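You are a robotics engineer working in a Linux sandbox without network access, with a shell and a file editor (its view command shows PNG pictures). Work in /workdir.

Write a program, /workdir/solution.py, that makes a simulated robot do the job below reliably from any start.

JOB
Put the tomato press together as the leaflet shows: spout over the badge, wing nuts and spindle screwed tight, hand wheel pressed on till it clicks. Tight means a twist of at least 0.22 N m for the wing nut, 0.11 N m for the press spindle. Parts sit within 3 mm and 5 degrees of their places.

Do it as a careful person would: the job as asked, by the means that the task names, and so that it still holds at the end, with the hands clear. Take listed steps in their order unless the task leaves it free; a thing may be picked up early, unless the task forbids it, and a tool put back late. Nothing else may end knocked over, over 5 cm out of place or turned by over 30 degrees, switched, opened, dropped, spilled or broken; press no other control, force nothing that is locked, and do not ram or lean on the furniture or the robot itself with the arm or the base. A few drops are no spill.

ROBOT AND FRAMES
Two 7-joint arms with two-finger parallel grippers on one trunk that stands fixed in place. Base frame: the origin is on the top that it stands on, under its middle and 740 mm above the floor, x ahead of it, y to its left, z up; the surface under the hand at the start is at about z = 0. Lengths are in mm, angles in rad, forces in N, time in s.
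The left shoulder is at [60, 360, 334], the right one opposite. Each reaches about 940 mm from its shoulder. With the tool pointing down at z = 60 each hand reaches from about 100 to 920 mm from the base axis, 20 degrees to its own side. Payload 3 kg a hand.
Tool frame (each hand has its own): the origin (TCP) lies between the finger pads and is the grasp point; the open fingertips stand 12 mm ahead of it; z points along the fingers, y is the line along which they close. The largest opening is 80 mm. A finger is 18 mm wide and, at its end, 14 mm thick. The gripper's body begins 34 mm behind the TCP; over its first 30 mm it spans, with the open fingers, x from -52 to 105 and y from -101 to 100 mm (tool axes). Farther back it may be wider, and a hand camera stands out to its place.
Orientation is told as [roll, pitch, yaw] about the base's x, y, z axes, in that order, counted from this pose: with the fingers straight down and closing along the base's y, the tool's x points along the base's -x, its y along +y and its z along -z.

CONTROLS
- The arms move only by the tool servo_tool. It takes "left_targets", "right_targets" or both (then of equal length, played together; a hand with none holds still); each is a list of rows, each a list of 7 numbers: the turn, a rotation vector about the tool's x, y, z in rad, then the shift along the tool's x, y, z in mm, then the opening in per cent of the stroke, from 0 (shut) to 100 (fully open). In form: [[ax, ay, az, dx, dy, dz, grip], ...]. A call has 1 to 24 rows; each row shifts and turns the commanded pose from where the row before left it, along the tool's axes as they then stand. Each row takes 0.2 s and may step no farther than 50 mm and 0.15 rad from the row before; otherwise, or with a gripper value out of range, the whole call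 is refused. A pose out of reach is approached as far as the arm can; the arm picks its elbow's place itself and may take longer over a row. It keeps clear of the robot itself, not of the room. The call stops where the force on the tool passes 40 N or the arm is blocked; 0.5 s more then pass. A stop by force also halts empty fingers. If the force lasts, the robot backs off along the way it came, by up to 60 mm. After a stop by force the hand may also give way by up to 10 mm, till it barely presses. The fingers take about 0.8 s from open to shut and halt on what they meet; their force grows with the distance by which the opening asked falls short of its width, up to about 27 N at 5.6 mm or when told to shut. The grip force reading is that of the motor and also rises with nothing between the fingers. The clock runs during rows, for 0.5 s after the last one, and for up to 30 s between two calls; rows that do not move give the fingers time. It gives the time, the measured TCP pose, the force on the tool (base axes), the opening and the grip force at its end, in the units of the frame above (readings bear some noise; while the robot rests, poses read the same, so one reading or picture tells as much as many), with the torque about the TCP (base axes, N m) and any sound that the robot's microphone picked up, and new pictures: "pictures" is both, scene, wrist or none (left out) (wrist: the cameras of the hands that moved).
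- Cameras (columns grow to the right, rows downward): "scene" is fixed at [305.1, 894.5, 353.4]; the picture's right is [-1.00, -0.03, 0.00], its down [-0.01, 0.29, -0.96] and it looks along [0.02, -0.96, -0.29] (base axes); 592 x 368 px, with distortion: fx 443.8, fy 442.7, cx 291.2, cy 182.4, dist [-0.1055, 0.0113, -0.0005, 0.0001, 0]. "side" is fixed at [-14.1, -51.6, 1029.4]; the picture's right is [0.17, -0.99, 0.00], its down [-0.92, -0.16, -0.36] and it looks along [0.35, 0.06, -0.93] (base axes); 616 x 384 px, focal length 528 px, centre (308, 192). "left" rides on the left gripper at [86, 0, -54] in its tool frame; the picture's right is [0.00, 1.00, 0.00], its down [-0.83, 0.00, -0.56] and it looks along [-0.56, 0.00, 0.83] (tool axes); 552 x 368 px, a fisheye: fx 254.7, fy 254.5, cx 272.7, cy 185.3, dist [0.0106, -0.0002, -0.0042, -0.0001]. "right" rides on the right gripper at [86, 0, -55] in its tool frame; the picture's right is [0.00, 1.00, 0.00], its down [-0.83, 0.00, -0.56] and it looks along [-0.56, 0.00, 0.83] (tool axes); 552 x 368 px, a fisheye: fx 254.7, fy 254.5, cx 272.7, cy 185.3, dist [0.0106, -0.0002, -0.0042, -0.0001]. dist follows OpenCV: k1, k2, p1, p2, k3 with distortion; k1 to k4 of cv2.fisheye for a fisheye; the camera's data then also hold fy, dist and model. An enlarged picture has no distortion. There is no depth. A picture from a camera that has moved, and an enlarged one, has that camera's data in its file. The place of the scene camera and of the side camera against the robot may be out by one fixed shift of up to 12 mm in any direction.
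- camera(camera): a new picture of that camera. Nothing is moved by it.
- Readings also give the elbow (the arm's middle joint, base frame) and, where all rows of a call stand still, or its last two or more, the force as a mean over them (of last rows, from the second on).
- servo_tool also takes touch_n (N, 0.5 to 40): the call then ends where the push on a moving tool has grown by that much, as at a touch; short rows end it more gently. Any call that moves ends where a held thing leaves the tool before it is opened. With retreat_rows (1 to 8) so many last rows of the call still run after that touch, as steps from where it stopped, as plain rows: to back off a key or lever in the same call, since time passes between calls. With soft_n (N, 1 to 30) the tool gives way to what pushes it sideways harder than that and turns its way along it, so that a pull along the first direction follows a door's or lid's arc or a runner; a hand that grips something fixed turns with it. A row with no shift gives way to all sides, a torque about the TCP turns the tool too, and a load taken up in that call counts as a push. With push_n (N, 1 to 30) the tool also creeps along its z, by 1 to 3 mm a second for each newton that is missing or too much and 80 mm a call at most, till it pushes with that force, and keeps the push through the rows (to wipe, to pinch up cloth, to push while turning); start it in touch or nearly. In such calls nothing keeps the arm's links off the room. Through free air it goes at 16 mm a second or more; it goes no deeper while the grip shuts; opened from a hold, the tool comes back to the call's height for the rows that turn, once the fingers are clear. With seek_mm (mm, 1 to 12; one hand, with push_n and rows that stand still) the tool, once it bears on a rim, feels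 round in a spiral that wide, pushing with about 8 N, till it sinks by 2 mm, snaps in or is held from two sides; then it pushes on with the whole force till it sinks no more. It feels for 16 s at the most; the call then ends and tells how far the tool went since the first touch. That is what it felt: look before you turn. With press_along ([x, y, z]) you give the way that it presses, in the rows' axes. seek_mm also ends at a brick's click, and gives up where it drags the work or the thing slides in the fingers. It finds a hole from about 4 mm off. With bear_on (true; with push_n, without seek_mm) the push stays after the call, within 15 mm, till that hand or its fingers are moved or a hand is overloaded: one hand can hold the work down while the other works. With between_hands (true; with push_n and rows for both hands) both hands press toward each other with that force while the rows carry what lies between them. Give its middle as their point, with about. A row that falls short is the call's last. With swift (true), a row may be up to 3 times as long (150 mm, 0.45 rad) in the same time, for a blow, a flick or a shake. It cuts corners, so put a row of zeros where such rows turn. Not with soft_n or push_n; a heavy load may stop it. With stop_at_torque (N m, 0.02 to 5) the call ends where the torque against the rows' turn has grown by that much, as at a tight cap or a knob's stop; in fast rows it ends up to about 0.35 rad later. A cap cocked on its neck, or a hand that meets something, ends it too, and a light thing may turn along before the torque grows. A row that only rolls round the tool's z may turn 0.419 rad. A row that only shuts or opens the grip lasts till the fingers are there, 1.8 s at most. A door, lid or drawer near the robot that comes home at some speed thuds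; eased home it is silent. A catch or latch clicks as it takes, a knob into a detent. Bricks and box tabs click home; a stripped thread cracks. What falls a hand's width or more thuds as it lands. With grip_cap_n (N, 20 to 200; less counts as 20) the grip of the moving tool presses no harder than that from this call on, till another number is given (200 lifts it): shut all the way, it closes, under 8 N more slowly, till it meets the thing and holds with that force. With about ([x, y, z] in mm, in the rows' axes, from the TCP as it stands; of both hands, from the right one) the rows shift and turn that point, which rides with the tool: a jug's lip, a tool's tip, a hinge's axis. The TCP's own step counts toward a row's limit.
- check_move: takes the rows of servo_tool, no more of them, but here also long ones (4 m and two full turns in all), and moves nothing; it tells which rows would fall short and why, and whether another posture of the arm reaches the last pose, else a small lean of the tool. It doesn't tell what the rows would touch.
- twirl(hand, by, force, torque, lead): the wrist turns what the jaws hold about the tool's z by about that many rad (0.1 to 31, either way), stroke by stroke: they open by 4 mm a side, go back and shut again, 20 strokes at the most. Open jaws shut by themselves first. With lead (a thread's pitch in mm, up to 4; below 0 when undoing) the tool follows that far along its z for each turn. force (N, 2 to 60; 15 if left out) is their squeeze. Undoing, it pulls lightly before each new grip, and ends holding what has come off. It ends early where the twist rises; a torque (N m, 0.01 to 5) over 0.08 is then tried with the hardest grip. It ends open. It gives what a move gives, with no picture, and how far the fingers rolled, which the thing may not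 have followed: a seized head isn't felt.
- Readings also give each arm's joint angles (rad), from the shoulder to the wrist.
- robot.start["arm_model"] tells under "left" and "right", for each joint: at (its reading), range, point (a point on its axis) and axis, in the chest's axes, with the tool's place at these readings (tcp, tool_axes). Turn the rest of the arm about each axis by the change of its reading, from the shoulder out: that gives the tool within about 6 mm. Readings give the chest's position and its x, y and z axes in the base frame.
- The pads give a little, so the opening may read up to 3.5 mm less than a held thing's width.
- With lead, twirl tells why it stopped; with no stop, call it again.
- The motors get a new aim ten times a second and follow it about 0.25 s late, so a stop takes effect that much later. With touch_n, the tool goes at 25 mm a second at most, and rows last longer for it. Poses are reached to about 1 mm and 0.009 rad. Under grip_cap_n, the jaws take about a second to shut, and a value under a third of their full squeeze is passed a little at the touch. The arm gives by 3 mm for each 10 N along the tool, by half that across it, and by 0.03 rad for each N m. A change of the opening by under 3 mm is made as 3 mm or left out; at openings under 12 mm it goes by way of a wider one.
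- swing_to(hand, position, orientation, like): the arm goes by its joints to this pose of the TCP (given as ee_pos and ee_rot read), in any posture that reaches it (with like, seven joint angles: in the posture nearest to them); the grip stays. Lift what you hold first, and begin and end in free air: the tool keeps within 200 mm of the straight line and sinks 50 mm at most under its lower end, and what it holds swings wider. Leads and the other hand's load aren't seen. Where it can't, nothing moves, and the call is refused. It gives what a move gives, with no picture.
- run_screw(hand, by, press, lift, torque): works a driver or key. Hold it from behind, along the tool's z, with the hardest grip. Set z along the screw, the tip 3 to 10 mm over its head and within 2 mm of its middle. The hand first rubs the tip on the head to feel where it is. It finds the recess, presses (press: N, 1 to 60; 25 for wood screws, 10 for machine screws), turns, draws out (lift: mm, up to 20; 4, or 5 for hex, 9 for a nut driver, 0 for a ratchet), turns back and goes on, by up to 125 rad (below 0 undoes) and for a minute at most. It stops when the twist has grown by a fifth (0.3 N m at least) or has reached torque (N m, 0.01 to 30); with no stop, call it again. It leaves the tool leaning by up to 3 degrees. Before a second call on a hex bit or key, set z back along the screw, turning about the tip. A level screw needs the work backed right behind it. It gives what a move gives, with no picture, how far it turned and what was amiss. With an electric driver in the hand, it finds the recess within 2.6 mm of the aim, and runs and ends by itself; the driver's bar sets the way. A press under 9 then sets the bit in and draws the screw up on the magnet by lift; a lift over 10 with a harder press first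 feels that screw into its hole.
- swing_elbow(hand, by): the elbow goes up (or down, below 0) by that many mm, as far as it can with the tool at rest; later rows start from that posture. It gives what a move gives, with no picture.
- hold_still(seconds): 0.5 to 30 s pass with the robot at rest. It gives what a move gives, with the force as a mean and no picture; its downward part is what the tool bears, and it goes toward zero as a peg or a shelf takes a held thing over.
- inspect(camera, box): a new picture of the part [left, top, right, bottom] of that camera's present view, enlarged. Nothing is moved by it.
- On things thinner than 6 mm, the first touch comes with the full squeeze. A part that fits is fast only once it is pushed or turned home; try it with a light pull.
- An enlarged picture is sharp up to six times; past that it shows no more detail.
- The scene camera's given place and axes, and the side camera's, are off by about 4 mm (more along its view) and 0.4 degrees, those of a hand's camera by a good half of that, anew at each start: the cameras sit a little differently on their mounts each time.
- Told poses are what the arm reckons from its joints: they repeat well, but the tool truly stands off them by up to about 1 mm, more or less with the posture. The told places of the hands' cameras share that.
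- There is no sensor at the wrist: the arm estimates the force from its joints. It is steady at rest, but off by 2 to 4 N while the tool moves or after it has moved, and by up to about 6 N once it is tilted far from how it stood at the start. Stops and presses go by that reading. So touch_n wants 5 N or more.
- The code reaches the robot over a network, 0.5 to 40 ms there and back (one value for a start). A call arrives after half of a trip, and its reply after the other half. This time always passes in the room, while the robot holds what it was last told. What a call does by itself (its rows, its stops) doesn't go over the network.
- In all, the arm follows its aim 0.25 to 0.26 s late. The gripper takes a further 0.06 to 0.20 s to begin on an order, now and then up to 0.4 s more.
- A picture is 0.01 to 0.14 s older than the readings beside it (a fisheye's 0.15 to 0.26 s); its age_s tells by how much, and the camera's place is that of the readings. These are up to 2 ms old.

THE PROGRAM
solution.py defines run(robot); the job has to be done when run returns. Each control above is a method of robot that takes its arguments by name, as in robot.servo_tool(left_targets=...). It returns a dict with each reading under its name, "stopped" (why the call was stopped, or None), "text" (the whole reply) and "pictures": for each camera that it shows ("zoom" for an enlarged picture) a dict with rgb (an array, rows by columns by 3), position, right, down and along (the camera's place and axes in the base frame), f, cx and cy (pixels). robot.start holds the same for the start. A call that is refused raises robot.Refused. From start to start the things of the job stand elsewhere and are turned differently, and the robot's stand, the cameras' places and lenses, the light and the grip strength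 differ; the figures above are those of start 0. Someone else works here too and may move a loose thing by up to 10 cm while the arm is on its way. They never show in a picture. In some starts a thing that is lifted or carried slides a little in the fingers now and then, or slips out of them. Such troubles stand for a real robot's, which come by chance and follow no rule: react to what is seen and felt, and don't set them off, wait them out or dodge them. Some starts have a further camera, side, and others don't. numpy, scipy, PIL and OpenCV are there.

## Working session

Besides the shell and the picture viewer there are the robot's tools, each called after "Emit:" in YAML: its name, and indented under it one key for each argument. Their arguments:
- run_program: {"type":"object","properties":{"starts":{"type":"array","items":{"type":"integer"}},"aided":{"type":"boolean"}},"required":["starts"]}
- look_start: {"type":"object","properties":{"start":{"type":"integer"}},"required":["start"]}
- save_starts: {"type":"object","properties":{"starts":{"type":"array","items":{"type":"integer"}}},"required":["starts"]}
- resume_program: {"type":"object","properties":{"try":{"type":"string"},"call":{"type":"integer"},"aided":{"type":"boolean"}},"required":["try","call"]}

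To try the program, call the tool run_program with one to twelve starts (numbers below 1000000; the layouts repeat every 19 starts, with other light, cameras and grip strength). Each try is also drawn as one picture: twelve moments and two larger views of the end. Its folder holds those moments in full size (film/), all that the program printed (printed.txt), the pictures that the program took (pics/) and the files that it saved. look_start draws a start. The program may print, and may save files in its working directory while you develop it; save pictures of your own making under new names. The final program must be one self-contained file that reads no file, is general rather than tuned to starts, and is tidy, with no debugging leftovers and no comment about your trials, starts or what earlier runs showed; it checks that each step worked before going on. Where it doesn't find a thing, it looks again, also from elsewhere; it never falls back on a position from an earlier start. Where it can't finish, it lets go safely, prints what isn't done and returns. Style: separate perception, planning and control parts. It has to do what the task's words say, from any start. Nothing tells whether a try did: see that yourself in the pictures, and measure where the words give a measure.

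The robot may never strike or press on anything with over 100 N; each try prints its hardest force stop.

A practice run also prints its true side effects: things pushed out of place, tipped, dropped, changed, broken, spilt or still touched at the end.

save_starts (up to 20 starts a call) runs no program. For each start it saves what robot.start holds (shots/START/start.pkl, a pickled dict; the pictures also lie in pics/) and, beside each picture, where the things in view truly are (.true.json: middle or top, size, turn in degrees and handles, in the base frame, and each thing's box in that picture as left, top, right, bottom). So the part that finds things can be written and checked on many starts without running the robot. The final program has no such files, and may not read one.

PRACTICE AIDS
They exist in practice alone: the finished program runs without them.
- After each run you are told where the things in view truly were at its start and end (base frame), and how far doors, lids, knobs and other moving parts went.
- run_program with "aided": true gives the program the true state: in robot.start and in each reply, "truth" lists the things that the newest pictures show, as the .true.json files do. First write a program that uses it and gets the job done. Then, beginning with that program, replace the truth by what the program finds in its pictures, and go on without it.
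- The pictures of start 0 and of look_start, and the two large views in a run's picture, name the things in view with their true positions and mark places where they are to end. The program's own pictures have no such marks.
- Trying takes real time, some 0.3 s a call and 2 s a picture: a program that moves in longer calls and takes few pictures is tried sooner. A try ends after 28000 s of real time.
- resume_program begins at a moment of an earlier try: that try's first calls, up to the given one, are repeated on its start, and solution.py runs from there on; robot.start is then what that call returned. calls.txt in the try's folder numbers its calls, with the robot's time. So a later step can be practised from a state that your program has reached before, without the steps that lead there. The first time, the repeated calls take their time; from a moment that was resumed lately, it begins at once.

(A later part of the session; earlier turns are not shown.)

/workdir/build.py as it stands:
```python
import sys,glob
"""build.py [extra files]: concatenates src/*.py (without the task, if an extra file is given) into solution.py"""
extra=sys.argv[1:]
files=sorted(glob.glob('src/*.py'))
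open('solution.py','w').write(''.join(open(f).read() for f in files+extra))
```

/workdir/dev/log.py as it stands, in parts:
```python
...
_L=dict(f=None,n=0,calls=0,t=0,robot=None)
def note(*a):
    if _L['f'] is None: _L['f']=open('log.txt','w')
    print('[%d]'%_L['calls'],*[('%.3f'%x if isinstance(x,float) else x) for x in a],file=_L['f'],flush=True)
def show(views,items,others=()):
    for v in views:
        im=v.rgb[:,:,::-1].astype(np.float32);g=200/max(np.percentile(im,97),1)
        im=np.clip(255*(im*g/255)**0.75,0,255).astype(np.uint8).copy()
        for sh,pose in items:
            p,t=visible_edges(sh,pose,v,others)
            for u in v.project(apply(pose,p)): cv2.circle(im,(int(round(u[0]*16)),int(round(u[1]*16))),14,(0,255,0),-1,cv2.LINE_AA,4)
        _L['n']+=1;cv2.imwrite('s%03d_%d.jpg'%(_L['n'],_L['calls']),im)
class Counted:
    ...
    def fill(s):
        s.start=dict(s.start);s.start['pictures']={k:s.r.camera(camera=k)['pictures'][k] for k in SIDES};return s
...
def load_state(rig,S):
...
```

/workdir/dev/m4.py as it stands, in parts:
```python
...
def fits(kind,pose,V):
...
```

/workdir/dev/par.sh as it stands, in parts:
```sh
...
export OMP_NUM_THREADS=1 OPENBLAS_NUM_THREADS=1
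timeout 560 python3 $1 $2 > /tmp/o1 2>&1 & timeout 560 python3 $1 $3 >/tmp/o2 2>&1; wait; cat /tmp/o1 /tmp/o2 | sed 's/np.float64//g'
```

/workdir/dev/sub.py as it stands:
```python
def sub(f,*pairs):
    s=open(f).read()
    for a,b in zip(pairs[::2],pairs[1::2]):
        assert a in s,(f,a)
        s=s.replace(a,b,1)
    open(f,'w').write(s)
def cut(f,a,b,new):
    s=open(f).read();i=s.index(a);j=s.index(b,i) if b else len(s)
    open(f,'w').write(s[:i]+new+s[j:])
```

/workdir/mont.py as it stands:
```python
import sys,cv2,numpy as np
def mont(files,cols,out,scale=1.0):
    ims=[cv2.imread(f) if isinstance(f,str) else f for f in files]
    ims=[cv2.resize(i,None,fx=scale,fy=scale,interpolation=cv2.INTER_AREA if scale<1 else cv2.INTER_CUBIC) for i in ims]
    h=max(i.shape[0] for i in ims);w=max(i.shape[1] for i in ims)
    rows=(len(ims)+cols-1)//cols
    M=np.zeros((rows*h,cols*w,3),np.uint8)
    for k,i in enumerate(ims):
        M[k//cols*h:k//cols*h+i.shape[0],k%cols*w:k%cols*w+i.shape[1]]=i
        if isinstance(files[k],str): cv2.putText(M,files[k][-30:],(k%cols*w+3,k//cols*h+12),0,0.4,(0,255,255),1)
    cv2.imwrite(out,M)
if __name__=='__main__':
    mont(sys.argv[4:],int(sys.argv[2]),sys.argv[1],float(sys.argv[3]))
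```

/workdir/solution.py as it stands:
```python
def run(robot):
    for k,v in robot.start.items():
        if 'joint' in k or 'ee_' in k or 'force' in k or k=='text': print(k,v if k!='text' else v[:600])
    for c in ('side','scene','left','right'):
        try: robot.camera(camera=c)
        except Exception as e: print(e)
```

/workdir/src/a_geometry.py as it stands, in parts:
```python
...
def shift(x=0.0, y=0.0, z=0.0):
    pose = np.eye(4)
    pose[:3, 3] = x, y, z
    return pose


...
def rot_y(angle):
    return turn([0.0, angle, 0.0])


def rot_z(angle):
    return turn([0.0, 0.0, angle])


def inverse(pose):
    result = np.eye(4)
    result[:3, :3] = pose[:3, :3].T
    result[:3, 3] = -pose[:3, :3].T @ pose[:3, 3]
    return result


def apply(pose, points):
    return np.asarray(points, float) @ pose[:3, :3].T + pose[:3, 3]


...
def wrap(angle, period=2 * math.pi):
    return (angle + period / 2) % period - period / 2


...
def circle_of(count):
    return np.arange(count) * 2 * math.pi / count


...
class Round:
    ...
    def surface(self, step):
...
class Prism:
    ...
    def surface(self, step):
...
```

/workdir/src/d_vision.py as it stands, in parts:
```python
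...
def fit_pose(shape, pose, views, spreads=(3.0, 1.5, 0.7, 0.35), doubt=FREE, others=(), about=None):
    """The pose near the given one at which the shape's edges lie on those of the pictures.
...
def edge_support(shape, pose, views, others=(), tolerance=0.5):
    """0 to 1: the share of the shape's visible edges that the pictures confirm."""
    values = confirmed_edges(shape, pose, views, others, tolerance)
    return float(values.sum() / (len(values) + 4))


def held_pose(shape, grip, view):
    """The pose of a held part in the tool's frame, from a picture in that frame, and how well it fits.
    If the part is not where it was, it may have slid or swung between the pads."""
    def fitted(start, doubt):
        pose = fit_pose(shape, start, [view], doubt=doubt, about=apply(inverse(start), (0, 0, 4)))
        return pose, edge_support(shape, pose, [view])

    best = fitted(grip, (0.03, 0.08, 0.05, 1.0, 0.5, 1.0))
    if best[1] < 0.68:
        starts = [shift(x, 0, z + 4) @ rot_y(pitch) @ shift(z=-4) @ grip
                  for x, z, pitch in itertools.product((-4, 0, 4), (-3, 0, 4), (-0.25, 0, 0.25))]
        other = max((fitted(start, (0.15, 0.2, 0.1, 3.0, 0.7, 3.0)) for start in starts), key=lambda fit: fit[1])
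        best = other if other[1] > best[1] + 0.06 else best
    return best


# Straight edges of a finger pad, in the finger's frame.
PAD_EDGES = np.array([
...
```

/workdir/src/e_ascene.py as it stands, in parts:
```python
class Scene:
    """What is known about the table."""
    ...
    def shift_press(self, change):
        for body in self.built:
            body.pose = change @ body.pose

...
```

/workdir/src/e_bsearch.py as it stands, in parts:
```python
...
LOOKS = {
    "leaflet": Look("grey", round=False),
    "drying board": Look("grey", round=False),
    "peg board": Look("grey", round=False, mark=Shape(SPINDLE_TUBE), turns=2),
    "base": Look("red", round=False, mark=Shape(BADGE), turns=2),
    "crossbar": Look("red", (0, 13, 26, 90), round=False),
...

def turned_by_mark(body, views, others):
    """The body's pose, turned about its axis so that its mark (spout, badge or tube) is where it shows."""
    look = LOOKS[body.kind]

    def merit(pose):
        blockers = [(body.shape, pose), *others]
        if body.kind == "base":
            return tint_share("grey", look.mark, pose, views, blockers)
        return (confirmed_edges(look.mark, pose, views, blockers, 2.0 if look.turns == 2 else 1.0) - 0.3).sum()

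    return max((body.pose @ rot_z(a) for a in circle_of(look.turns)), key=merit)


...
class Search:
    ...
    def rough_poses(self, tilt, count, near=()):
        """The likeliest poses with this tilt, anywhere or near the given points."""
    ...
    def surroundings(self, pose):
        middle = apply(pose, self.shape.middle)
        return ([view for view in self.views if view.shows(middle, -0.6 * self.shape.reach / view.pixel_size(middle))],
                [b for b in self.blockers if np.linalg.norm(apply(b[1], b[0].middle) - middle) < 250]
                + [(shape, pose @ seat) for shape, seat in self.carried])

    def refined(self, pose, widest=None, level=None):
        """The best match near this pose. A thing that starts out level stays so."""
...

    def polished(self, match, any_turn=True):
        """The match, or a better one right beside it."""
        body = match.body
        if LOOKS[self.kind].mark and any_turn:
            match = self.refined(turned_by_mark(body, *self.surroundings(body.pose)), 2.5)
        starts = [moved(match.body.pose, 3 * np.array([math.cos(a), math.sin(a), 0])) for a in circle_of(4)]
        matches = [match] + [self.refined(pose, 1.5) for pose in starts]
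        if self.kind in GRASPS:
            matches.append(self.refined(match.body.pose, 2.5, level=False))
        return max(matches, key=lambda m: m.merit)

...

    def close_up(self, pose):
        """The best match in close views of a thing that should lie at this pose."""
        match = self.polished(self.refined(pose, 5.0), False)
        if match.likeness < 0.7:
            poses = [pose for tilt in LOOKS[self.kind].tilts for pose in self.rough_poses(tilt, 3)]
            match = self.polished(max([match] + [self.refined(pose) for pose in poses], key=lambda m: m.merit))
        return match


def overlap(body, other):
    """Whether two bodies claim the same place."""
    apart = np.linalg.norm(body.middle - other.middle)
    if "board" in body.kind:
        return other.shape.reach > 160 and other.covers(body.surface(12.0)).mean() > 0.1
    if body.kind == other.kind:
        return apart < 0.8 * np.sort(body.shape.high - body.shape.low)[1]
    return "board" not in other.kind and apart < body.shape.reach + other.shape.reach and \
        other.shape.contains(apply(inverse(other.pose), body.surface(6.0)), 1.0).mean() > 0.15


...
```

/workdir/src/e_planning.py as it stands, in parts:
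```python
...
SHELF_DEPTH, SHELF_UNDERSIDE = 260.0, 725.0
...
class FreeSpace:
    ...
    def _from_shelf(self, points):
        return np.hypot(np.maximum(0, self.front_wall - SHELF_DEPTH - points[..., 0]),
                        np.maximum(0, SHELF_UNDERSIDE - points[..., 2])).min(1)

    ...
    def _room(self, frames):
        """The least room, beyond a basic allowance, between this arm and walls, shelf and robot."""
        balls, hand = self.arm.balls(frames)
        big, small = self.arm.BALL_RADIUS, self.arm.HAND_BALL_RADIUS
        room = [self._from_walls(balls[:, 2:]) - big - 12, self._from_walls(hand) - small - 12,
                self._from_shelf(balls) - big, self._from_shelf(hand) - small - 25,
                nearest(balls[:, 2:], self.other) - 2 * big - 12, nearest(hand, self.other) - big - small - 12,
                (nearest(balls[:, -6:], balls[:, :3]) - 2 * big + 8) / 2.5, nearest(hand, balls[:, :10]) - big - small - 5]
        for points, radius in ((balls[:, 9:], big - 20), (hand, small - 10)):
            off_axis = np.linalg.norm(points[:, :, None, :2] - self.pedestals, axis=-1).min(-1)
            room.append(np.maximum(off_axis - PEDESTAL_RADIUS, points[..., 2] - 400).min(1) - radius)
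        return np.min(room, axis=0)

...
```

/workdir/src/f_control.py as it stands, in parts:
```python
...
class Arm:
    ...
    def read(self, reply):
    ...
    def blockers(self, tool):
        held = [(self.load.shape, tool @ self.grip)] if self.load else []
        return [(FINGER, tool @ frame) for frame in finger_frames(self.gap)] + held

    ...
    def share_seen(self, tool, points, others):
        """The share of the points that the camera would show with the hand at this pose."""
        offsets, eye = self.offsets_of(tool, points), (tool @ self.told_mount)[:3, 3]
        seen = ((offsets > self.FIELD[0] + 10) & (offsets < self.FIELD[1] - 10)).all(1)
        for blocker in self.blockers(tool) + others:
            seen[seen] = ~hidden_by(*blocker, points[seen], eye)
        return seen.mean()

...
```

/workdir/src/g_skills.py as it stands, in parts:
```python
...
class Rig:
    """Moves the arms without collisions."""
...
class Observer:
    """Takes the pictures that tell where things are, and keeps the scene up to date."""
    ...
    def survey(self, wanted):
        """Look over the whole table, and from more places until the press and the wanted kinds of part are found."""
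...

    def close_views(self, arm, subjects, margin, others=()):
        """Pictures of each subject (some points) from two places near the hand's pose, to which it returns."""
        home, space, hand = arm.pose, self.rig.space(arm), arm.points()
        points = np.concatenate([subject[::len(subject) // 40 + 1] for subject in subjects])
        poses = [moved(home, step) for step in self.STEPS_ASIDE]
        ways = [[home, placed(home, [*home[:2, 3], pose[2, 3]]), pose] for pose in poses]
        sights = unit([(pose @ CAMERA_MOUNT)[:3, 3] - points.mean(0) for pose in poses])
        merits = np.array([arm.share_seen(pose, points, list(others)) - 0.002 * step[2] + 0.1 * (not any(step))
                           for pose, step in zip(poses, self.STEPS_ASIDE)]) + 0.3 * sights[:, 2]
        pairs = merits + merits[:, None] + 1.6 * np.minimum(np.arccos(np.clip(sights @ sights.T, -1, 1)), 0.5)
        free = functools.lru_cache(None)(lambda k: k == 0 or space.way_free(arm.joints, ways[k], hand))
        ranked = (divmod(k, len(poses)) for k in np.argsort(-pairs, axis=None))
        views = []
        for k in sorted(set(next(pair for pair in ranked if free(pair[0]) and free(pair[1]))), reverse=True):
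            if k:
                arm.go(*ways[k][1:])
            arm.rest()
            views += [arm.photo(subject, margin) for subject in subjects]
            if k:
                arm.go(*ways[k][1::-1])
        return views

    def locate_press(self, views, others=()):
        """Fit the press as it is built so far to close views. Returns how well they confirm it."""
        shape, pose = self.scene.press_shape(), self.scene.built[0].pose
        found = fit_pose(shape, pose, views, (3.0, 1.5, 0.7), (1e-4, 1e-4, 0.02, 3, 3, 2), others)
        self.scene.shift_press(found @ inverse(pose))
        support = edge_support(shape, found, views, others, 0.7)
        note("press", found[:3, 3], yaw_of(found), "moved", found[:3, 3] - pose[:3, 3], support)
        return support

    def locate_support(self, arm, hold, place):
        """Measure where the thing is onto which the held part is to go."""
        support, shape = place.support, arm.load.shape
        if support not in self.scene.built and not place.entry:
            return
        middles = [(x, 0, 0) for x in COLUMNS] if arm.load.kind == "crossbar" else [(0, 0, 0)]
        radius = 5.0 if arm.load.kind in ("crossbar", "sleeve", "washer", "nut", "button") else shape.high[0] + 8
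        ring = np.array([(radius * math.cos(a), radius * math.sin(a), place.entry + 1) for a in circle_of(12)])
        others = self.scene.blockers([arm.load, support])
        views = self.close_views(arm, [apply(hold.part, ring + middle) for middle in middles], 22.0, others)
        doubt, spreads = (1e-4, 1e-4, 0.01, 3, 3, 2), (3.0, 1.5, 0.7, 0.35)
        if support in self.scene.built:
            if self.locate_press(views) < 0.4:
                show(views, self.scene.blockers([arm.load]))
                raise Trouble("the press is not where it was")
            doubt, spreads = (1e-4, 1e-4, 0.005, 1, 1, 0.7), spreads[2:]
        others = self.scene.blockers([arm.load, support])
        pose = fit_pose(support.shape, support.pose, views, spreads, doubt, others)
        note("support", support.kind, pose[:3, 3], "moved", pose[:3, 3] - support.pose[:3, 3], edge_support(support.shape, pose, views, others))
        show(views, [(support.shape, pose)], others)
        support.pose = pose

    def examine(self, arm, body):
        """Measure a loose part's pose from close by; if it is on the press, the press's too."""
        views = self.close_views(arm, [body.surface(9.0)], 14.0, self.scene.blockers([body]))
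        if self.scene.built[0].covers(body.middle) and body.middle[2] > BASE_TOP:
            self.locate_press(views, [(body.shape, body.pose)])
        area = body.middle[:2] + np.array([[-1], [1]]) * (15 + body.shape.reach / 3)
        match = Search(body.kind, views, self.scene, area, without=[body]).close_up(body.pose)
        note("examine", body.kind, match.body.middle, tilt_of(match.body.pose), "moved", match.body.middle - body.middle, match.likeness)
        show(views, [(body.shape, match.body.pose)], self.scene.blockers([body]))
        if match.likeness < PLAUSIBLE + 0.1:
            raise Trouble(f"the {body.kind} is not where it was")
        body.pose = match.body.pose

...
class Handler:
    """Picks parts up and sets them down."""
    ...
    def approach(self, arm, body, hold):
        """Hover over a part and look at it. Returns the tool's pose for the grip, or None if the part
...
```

```bash
cd /workdir && python3 - <<'E'
exec(open('dev/sub.py').read())
sub('src/e_planning.py','''self._from_shelf(hand) - small - 25,
''','''self._from_shelf(hand) - small - 25,
                SHELF_UNDERSIDE - hand[..., 2].max(1) - small,
''')
cut('src/d_vision.py','def held_pose','# Straight edges of a finger','''NARROWING = (3.0, 1.5, 0.7, 0.35)


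def best_fit(shape, pose, views, doubt, others=(), about=None, widest=3.0):
    """Like fit_pose, but a wide search is believed only where it does better than a narrow one.
    Also gives the share of the edges that the pictures confirm."""
    best = pose, -1.0
    for first in reversed(range(NARROWING.index(widest), len(NARROWING) - 1)):
        found = fit_pose(shape, pose, views, NARROWING[first:], doubt, others, about)
        support = edge_support(shape, found, views, others, 0.3)
        best = (found, support) if support > best[1] + 0.005 else best
    return best


def held_pose(shape, grip, view):
    """The pose of a held part in the tool's frame, from a picture in that frame, and how well it fits.
    If the part is not where it was, it may have slid or swung between the pads."""
    about = apply(inverse(grip), (0, 0, 4))
    best = best_fit(shape, grip, [view], (0.02, 0.05, 0.05, 1.0, 0.5, 1.0), about=about)
    if best[1] < 0.6:
        starts = [shift(x, 0, z + 4) @ rot_y(pitch) @ shift(z=-4) @ grip
                  for x, z, pitch in itertools.product((-4, 0, 4), (-3, 0, 4), (-0.25, 0, 0.25))]
        poses = [fit_pose(shape, start, [view], doubt=(0.15, 0.2, 0.1, 3.0, 0.7, 3.0), about=about) for start in starts]
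        other = max(((pose, edge_support(shape, pose, [view], (), 0.3)) for pose in poses), key=lambda fit: fit[1])
        best = other if other[1] > best[1] + 0.06 else best
    return best


''')
sub('src/e_bsearch.py','''def turned_by_mark(body, views, others):''','''def turned_by_mark(body, views, others, farthest):''',
'''    return max((body.pose @ rot_z(a) for a in circle_of(look.turns)), key=merit)''',
'''    angles = sorted(wrap(circle_of(look.turns)), key=abs)
    return max((body.pose @ rot_z(a) for a in angles if abs(a) <= farthest), key=merit)''',
'''    def polished(self, match, any_turn=True):
        """The match, or a better one right beside it."""
        body = match.body
        if LOOKS[self.kind].mark and any_turn:
            match = self.refined(turned_by_mark(body, *self.surroundings(body.pose)), 2.5)''',
'''    def polished(self, match, turn_doubt=math.pi):
        """The match, or a better one right beside it."""
        body = match.body
        if LOOKS[self.kind].mark:
            match = self.refined(turned_by_mark(body, *self.surroundings(body.pose), turn_doubt), 1.5)''',
'''self.polished(self.refined(pose, 5.0), False)''','''self.polished(max((self.refined(pose, widest) for widest in (1.5, 5.0)), key=lambda m: m.merit), 0.25)''')
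sub('src/g_skills.py','''        merits = np.array([arm.share_seen(pose, points, list(others)) - 0.002 * step[2] + 0.1 * (not any(step))
                           for pose, step in zip(poses, self.STEPS_ASIDE)]) + 0.3 * sights[:, 2]
''','''        shares = np.array([arm.share_seen(pose, points, others) for pose in poses])
        merits = shares / (shares.max() + 0.01) + 0.3 * sights[:, 2] - 0.002 * np.array(self.STEPS_ASIDE)[:, 2]
        merits[0] += 0.1
''','margin, others=()):','margin, others):',
'''        views = self.close_views(arm, [body.surface(9.0)], 14.0, self.scene.blockers([body]))
''','''        mark = LOOKS[body.kind].mark or body.shape
        subject = np.concatenate([body.surface(9.0), apply(body.pose, mark.surface(2.0 if mark is not body.shape else 9.0))])
        views = self.close_views(arm, [subject], 14.0, self.scene.blockers())
''','''        doubt, spreads = (1e-4, 1e-4, 0.01, 3, 3, 2), (3.0, 1.5, 0.7, 0.35)
''','''        doubt, widest = (1e-4, 1e-4, 0.01, 3, 3, 2), 3.0
''','''            doubt, spreads = (1e-4, 1e-4, 0.005, 1, 1, 0.7), spreads[2:]
''','''            doubt, widest = (1e-4, 1e-4, 0.005, 1, 1, 0.7), 1.5
''','''        pose = fit_pose(support.shape, support.pose, views, spreads, doubt, others)
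        note("support", support.kind, pose[:3, 3], "moved", pose[:3, 3] - support.pose[:3, 3], edge_support(support.shape, pose, views, others))
''','''        pose, _ = best_fit(support.shape, support.pose, views, doubt, others, widest=widest)
        note("support", support.kind, pose[:3, 3], "moved", pose[:3, 3] - support.pose[:3, 3], _)
''','''        found = fit_pose(shape, pose, views, (3.0, 1.5, 0.7), (1e-4, 1e-4, 0.02, 3, 3, 2), others)
        self.scene.shift_press(found @ inverse(pose))
        support = edge_support(shape, found, views, others, 0.7)
''','''        found, support = best_fit(shape, pose, views, (1e-4, 1e-4, 0.02, 3, 3, 2), others)
        self.scene.shift_press(found @ inverse(pose))
''','self.locate_press(views) < 0.4','self.locate_press(views) < 0.35')
sub('dev/log.py','''def show(views,items,others=()):
''','''def show(views,items,others=()):
    names={id(v):k for k,v in SHAPES.items()};names[id(FINGER)]='finger';nm=lambda L:[(names[id(s)],p) for s,p in L]
    _pk.dump(([(int(v.rgb.sum()),v.pose,v.focal,v.centre,nm(v.blockers),v.wood) for v in views],nm(items),nm(others)),open('d%03d_%d_%s.pkl'%(_L['n']+1,_L['calls'],names[id(items[0][0])]),'wb'))
''')
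E
cat > dev/mk.py <<'E'
"""mk.py state.pkl extra.py: solution.py that resumes from a saved state"""
import sys,glob,base64,pickle
src=''.join(open(f).read() for f in sorted(glob.glob('src/*.py'))+['dev/log.py'])
raw=open(sys.argv[1],'rb').read()
src+='\nimport base64\nSTATE=_pk.loads(base64.b64decode(%r))\n'%base64.b64encode(raw).decode()
src+='''def resumed(robot):
    robot=Counted(robot,STATE['calls']).fill();sc=Scene();rig=Rig(robot,sc);load_state(rig,STATE);ob=Observer(rig)
    return robot,sc,rig,ob,Handler(rig,ob)
'''
open('solution.py','w').write(src+''.join(open(f).read() for f in sys.argv[2:]))
compile(open('solution.py').read(),'s','exec');print('call',pickle.loads(raw)['calls'])
E
python3 build.py dev/log.py dev/y5.py && python3 -c "exec(open('solution.py').read())"
```

```text
(no output)
```

Emit:
run_program:
  starts: [23]
  aided: true

```text
start 23: the program crashed; ended at 142 s after 89 calls; force stops 0; side effects: none; picture: runs/023_start23/film.png
truly, at the start (base frame, mm): press base middle [297.0, 57.0, 78.0], turned -95.0 degrees; juice basin middle [401.0, 410.0, 21.0], turned -90.0 degrees; draining disc middle [257.0, 415.0, 19.0], turned -90.0 degrees; pierced drum middle [415.0, 255.0, 41.0], turned -90.0 degrees; pressing plate middle [270.0, 260.0, 40.0], turned -90.0 degrees; thrust button middle [205.0, -130.0, 12.0], turned 98.0 degrees; press crossbar middle [430.0, -200.0, 20.0], turned -90.0 degrees; column sleeve middle [360.0, -100.0, 63.0], turned -90.0 degrees; washer middle [270.0, -95.0, 18.0], turned -90.0 degrees; column sleeve middle [360.0, -155.0, 63.0], turned -90.0 degrees; washer middle [270.0, -145.0, 18.0], turned -90.0 degrees; wing nut middle [226.0, -172.0, 16.0], turned 0.0 degrees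; wing nut middle [310.0, -250.0, 16.0], turned -136.0 degrees; press spindle middle [232.0, -210.0, 20.0], turned -165.0 degrees; hand wheel middle [337.0, -328.0, 22.0], turned -112.0 degrees; press leaflet middle [614.0, 76.0, 133.0], turned -95.0 degrees
truly, at the end (base frame, mm): press base middle [297.0, 57.0, 78.0], turned -95.0 degrees; juice basin middle [373.0, 368.0, 21.0], turned -90.0 degrees; draining disc middle [257.0, 415.0, 19.0], turned -90.0 degrees; pierced drum middle [415.0, 255.0, 41.0], turned -90.0 degrees; pressing plate middle [270.0, 260.0, 40.0], turned -90.0 degrees; thrust button middle [205.0, -130.0, 12.0], turned 98.0 degrees; press crossbar middle [430.0, -200.0, 20.0], turned -90.0 degrees; column sleeve middle [360.0, -100.0, 63.0], turned -90.0 degrees; washer middle [270.0, -95.0, 18.0], turned -90.0 degrees; column sleeve middle [360.0, -155.0, 63.0], turned -90.0 degrees; washer middle [270.0, -145.0, 18.0], turned -90.0 degrees; wing nut middle [226.0, -172.0, 16.0], turned 0.0 degrees; wing nut middle [310.0, -250.0, 16.0], turned -136.0 degrees; press spindle middle [232.0, -210.0, 20.0], turned -165.0 degrees; hand wheel middle [337.0, -328.0, 22.0], turned -112.0 degrees; napkin middle [319.0, 625.0, 13.0], its own corners [[277.0, 657.0, 1.0], [325.0, 719.0, 3.0], [489.0, 647.0, 1.0], [244.0, 503.0, 1.0]], 41% lying open
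Traceback (most recent call last):
  File "solution.py", line 2197, in run
    tool=hd.approach(arm,body,m.pick)
  File "solution.py", line 2062, in approach
    self.rig.travel(arm, hold.hover)
    ~~~~~~~~~~~~~~~^^^^^^^^^^^^^^^^^
  File "solution.py", line 1902, in travel
    self.cross(arm, joints if top is None else top, spaces)
    ~~~~~~~~~~^^^^^^^^^^^^^^^^^^^^^^^^^^^^^^^^^^^^^^^^^^^^^
  File "solution.py", line 1885, in cross
    refused = next((r for r in map(arm.swing, path) if r is not None), None)
  File "solution.py", line 1885, in <genexpr>
    refused = next((r for r in map(arm.swing, path) if r is not None), None)
                               ~~~^^^^^^^^^^^^^^^^^
  File "solution.py", line 1757, in swing
    self.read(self.robot.swing_to(hand=self.side, position=pose[:3, 3].tolist(),
              ~~~~~~~~~~~~~~~~~~~^^^^^^^^^^^^^^^^^^^^^^^^^^^^^^^^^^^^^^^^^^^^^^^
  File "solution.py", line 2155, in g
    key=(t['name'],*t['centre'],t['yaw'] if t['name'].split()[-1] in('base','basin','nut','crossbar','spindle') else 0,t['tilt'])
                                                                                                                       ~^^^^^^^^
KeyError: 'tilt'
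```

```bash
cd /workdir && sed -i "s/else 0,t\['tilt'\])/else 0,t.get('tilt'))/" dev/log.py; cat runs/023_start23/log.txt | sed 's/np.float64//g;s/array//g' | cut -c1-200 | grep -E "button|TRUTH|=====|nut|board"; tail -12 runs/023_start23/moves.txt | cut -c1-150; grep -n "" runs/023_start23/calls.txt | tail -3
```

```text
[56] drying board [((0.75), ([344.00, 335.00,   4.00]), 0), ((0.48), ([ 322.00, -219.00,    1.00]), 0)]
[56] peg board [((0.65), ([ 340.00, -201.00,   20.00]), 0)]
[56] button [((0.5), ([ 207.00, -131.00,    8.00]), 180), ((0.24), ([ 236.00, -179.00,   12.00]), 0)]
[56] nut [((0.65), ([ 310.00, -250.00,   15.00]), 87), ((0.67), ([ 226.00, -173.00,   15.00]), 85), ((0.11), ([ 219.00, -129.00,   10.00]), 0)]
[56] ===== basin left 0.000 1.363 True 22.000 22.000 0.000
[68] ===== basin right 0.000 4.484 True 22.000 22.000 0.000
[82] ===== basin left 0.000 1.988 True 22.000 22.000 0.000
73 swing r 0 [490.20  15.20 376.80] [0.09 0.10 1.41] [ 0.43  0.13  0.30  1.77 -0.03  1.39 -0.66] [ 0.80 -1.20  1.00] 21.8   
74 swing r 0 [477.60 216.80 313.30] [0.07 0.03 2.00] [ 0.79  0.61  0.22  1.24 -0.12  1.38 -1.00] [-0.80 -0.50  0.60] 21.8   
75 swing r 0 [384.60 368.30 200.50] [ 0.00 -0.00  2.55] [ 1.03  1.09  0.29  0.72 -0.26  1.36 -1.33] [ 0.50 -0.10  0.40] 21.8   
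76 servo r 8 [385.20 368.90 131.30] [-0.00  0.00  2.55] [ 1.03  1.15  0.28  0.79 -0.28  1.23 -1.31] [-0.20 -0.50  1.10] 21.8 {'touch_n': 15.0}  
77 servo r 3 [346.00 345.70 131.00] [-0.01  0.01  2.55] [ 1.03  0.93  0.24  1.19 -0.23  1.04 -1.26] [ 0.20 -0.40  0.30] 21.8   
80 servo r 3 [385.30 369.10 131.20] [-0.00  0.00  2.55] [ 1.05  1.14  0.23  0.79 -0.23  1.22 -1.33] [-1.00 -0.70  0.90] 21.8   
83 servo r 2 [385.30 369.80 200.90] [-0.00  0.00  2.55] [ 1.05  1.09  0.24  0.70 -0.22  1.36 -1.34] [-0.10 -1.00  0.50] 21.8   
84 swing r 0 [469.90 204.00 289.40] [ 0.21 -0.02  1.97] [ 0.70  0.66  0.30  1.23 -0.06  1.45 -1.00] [-0.30 -1.40  1.60] 21.8   
85 swing r 0 [459.00  12.80 337.40] [0.37 0.17 1.40] [ 0.36  0.23  0.36  1.73  0.11  1.55 -0.67] [-0.30 -0.40  1.70] 21.8   
86 swing r 0 [ 370.50 -157.40  330.50] [0.38 0.48 0.77] [ 0.02 -0.20  0.41  2.25  0.27  1.65 -0.33] [-0.50 -1.10  1.60] 21.8   
87 swing r 0 [ 379.50 -360.00  485.60] [ 0.01 -0.00 -0.00] [ 0.00 -0.75 -0.00  2.35  0.00  1.54  0.00] [-0.90  0.20  0.00] 21.8   
88 servo l 1 [323.90 540.20 486.10] [ 0.00 -0.00  0.60] [-0.59 -0.75 -0.00  2.35 -0.00  1.54  0.01] [2.10 1.00 1.20] 21.4   
87:87 139.1 s swing_to
88:88 139.9 s servo_tool
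89:89 142.1 s swing_to
```

```bash
cd /workdir && cat runs/023_start23/log.txt | sed 's/np.float64//g;s/array//g' | cut -c1-200 | tail -9; sed -n '1,200p' runs/023_start23/moves.txt | awk '$1>=56 && $1<=68' | cut -c1-130; python3 mont.py v/a.jpg 4 0.55 runs/023_start23/s00[1-4]*.jpg
```

```text
[56] nut [((0.65), ([ 310.00, -250.00,   15.00]), 87), ((0.67), ([ 226.00, -173.00,   15.00]), 85), ((0.11), ([ 219.00, -129.00,   10.00]), 0)]
[56] survey [('crossbar', ([ 430.00, -201.00,   20.00])), ('basin', ([402.00, 410.00,  21.00])), ('drum', ([415.00, 255.00,  41.00])), ('plate', ([270.00, 261.00,  40.00])), ('disc', ([257.00, 415.00,
[56] ===== basin left 0.000 1.363 True 22.000 22.000 0.000
[68] examine basin [383.89 356.58  20.01] 0.000 moved [-18.09 -53.21  -0.99] 0.749
[68] replan [-29.35 -41.61  -0.69] 1.476
[68] ===== basin right 0.000 4.484 True 22.000 22.000 0.000
[82] examine basin [371.73 367.22  19.67] 0.000 moved [-12.16  10.64  -1.33] 0.707
[82] replan [-0.89 -1.41 -0.93] 1.515
[82] ===== basin left 0.000 1.988 True 22.000 22.000 0.000
57 swing r 0 [ 379.70 -360.10  485.60] [ 0.00 -0.00 -0.00] [-0.00 -0.75  0.00  2.35  0.00  1.54  0.00] [-0.30 -0.90  1.00] 79.9   
58 servo l 1 [323.70 540.60 486.00] [-0.00 -0.01  0.60] [-0.59 -0.75 -0.00  2.35 -0.00  1.54  0.00] [2.20 0.40 1.20] 21.4   
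59 swing l 0 [414.00 410.50 200.50] [ 0.00 -0.00  0.73] [-0.18 -0.35  0.04  2.83  0.02  0.67  0.58] [ 1.60 -0.30  0.70] 21.4   
60 servo l 13 [414.10 409.70  70.00] [-0.00  0.01  0.73] [-0.18  0.11  0.04  2.84  0.01  0.19  0.58] [ 2.00 -1.50  1.10] 21.4 {'to
61 servo l 3 [414.00 365.10  71.00] [-0.00  0.00  0.73] [-0.09  0.10  0.07  2.85 -0.02  0.19  0.72] [0.60 0.30 1.00] 21.4   
64 servo l 3 [414.50 409.50  69.50] [-0.00  0.01  0.73] [-0.18  0.11  0.04  2.84  0.01  0.19  0.58] [1.50 0.40 0.20] 21.4   
65 servo l 3 [374.70 431.90 100.20] [-0.01  0.00  0.73] [-0.21 -0.09 -0.01  2.96  0.02  0.26  0.48] [ 2.60 -0.50  0.00] 21.4   
68 servo l 3 [414.70 410.20  69.90] [-0.01  0.00  0.73] [-0.17  0.11  0.03  2.84  0.01  0.19  0.58] [2.10 1.90 0.70] 21.4   
```

View /workdir/v/a.jpg

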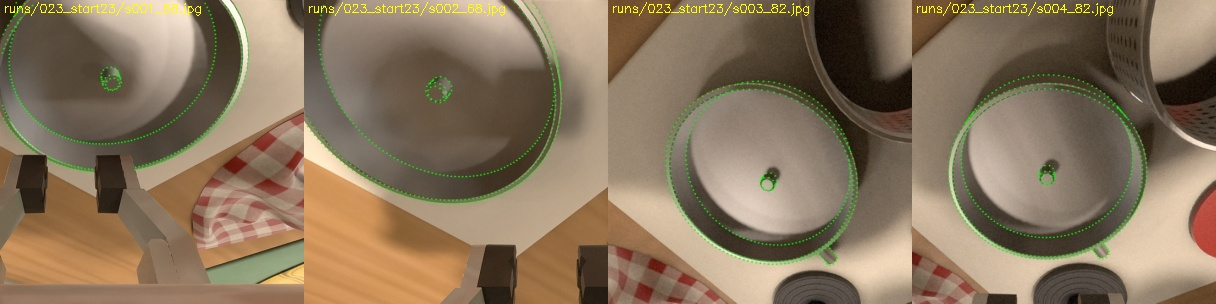

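```bash
cd /workdir && python3 - <<'E'
exec(open('dev/sub.py').read())
cut('src/e_bsearch.py','    def close_up','def overlap','''    def mark_shows(self, match):
        mark, pose = LOOKS[self.kind].mark, match.body.pose
        return not mark or edge_support(mark, pose, self.views, [(self.shape, pose), *self.blockers], 0.7) > 0.5

    def close_up(self, pose):
        """The best match in close views of a thing that should lie at this pose."""
        match = self.polished(max((self.refined(pose, widest) for widest in (1.5, 5.0)), key=lambda m: m.merit), 0.25)
        if match.likeness < 0.7 or not self.mark_shows(match):
            poses = [pose for tilt in LOOKS[self.kind].tilts for pose in self.rough_poses(tilt, 3)]
            match = self.polished(max([match] + [self.refined(pose) for pose in poses], key=lambda m: m.merit))
        return match if self.mark_shows(match) else match._replace(likeness=0.0)


''')
sub('dev/y5.py','''            tool=hd.approach(arm,body,m.pick)
''','''            try: tool=hd.approach(arm,body,m.pick)
            except Trouble as e:
                note('TROUBLE',e);ob.survey([fit.kind]);body=[b for b in sc.loose if b.kind==fit.kind][0];continue
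''')
E
python3 build.py dev/log.py dev/y5.py && python3 -c "exec(open('solution.py').read())"
cat > dev/l.sh <<'E'
#!/bin/bash
# l.sh run [from call] : compact log
cat /workdir/runs/$1*/log.txt | sed 's/np.float64//g;s/array//g;s/  */ /g;s/\[ /[/g;s/stopped in row \([0-9]*\) ([a-z]* hand): the force on the tool changed /touch\1/' | awk -v f=${2:-0} -F'[][]' '$2>=f' | grep -vE "^\[[0-9]+\] (survey|edge|leaflet|drying board|peg board|mount) " | cut -c1-${W:-170}
E
chmod +x dev/l.sh
```

```text
(no output)
```

Emit:
run_program:
  starts: [23]
  aided: true

```text
start 23: the program crashed; ended at 559 s after 405 calls; force stops 0; side effects: none; picture: runs/024_start23/film.png
truly, at the start (base frame, mm): press base middle [297.0, 57.0, 78.0], turned -95.0 degrees; juice basin middle [401.0, 410.0, 21.0], turned -90.0 degrees; draining disc middle [257.0, 415.0, 19.0], turned -90.0 degrees; pierced drum middle [415.0, 255.0, 41.0], turned -90.0 degrees; pressing plate middle [270.0, 260.0, 40.0], turned -90.0 degrees; thrust button middle [205.0, -130.0, 12.0], turned 98.0 degrees; press crossbar middle [430.0, -200.0, 20.0], turned -90.0 degrees; column sleeve middle [360.0, -100.0, 63.0], turned -90.0 degrees; washer middle [270.0, -95.0, 18.0], turned -90.0 degrees; column sleeve middle [360.0, -155.0, 63.0], turned -90.0 degrees; washer middle [270.0, -145.0, 18.0], turned -90.0 degrees; wing nut middle [226.0, -172.0, 16.0], turned 0.0 degrees; wing nut middle [310.0, -250.0, 16.0], turned -136.0 degrees; press spindle middle [232.0, -210.0, 20.0], turned -165.0 degrees; hand wheel middle [337.0, -328.0, 22.0], turned -112.0 degrees; press leaflet middle [614.0, 76.0, 133.0], turned -95.0 degrees
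truly, at the end (base frame, mm): press base middle [297.0, 57.0, 78.0], turned -95.0 degrees; juice basin middle [287.0, 57.0, 31.0], turned -95.0 degrees; draining disc middle [299.0, 57.0, 33.0], turned -129.0 degrees; pierced drum middle [300.0, 58.0, 55.0], turned -93.0 degrees; pressing plate middle [300.0, 58.0, 76.0], turned -138.0 degrees; thrust button middle [300.0, 58.0, 107.0], turned 123.0 degrees; press crossbar middle [430.0, -200.0, 20.0], turned -90.0 degrees; column sleeve middle [360.0, -100.0, 63.0], turned -90.0 degrees; washer middle [270.0, -95.0, 18.0], turned -90.0 degrees; column sleeve middle [290.0, -24.0, 73.0], turned 37.0 degrees; washer middle [270.0, -145.0, 18.0], turned -90.0 degrees; wing nut middle [228.0, -172.0, 16.0], turned 0.0 degrees; wing nut middle [312.0, -248.0, 16.0], turned -136.0 degrees; press spindle middle [235.0, -226.0, 20.0], turned -79.0 degrees; hand wheel middle [337.0, -328.0, 22.0], turned -112.0 degrees; white peg board middle [340.0, -200.0, 21.0], turned -90.0 degrees
Traceback (most recent call last):
  File "solution.py", line 2206, in run
    hd.put(arm,m.put,m.place);hd.let_go(arm,m.put);ob.examine(arm,body)
                                                   ~~~~~~~~~~^^^^^^^^^^
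  File "solution.py", line 2037, in examine
    raise Trouble(f"the {body.kind} is not where it was")
<run_path>.Trouble: the sleeve is not where it was
```

```bash
cd /workdir && ls && ls src dev runs && wc -l src/*
```

```text
build.py
dev
mont.py
pics
runs
shots
solution.py
src
start0
tab.py
v
dev:
aid.py
c1.py
c2.py
c3.py
c4.py
c5.py
f1.py
fake.py
found21.pkl
found23.pkl
found25.pkl
found26.pkl
found28.pkl
found30.pkl
found32.pkl
found33.pkl
found35.pkl
found36.pkl
l.sh
lib0.py
log.py
m1.py
m2.py
m3.py
m4.py
m5.py
mk.py
p1.py
p2.py
par.sh
poses.pkl
s1.py
s2.py
s3.py
sub.py
sv.py
truth.py
util.py
v1.py
vis.py
x1.py
x2.py
x3.py
x4.py
x5.py
y1.py
y2.py
y3.py
y4.py
y5.py
z1.py

runs:
002_start0
003_start0
004_start0
005_start0
006_start0
007_start0
008_start0
009_start0
010_start4
010_start7
011_start4
011_start7
012_start15
012_start9
013_start0
014_start0
015_start0
016_start0
017_start0
017_start8
018_start8
019_start21
019_start28
020_start21
020_start23
020_start25
020_start26
020_start28
020_start30
020_start32
020_start33
020_start35
020_start36
021_start23
022_start23
023_start23
024_start23

src:
a_geometry.py
b_parts.py
c_robot.py
d_vision.py
e_ascene.py
e_bsearch.py
e_planning.py
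e_zgrasps.py
f_control.py
g_skills.py
   251 src/a_geometry.py
   108 src/b_parts.py
   150 src/c_robot.py
   252 src/d_vision.py
    68 src/e_ascene.py
   313 src/e_bsearch.py
   274 src/e_planning.py
   251 src/e_zgrasps.py
   161 src/f_control.py
   301 src/g_skills.py
  2129 total
```

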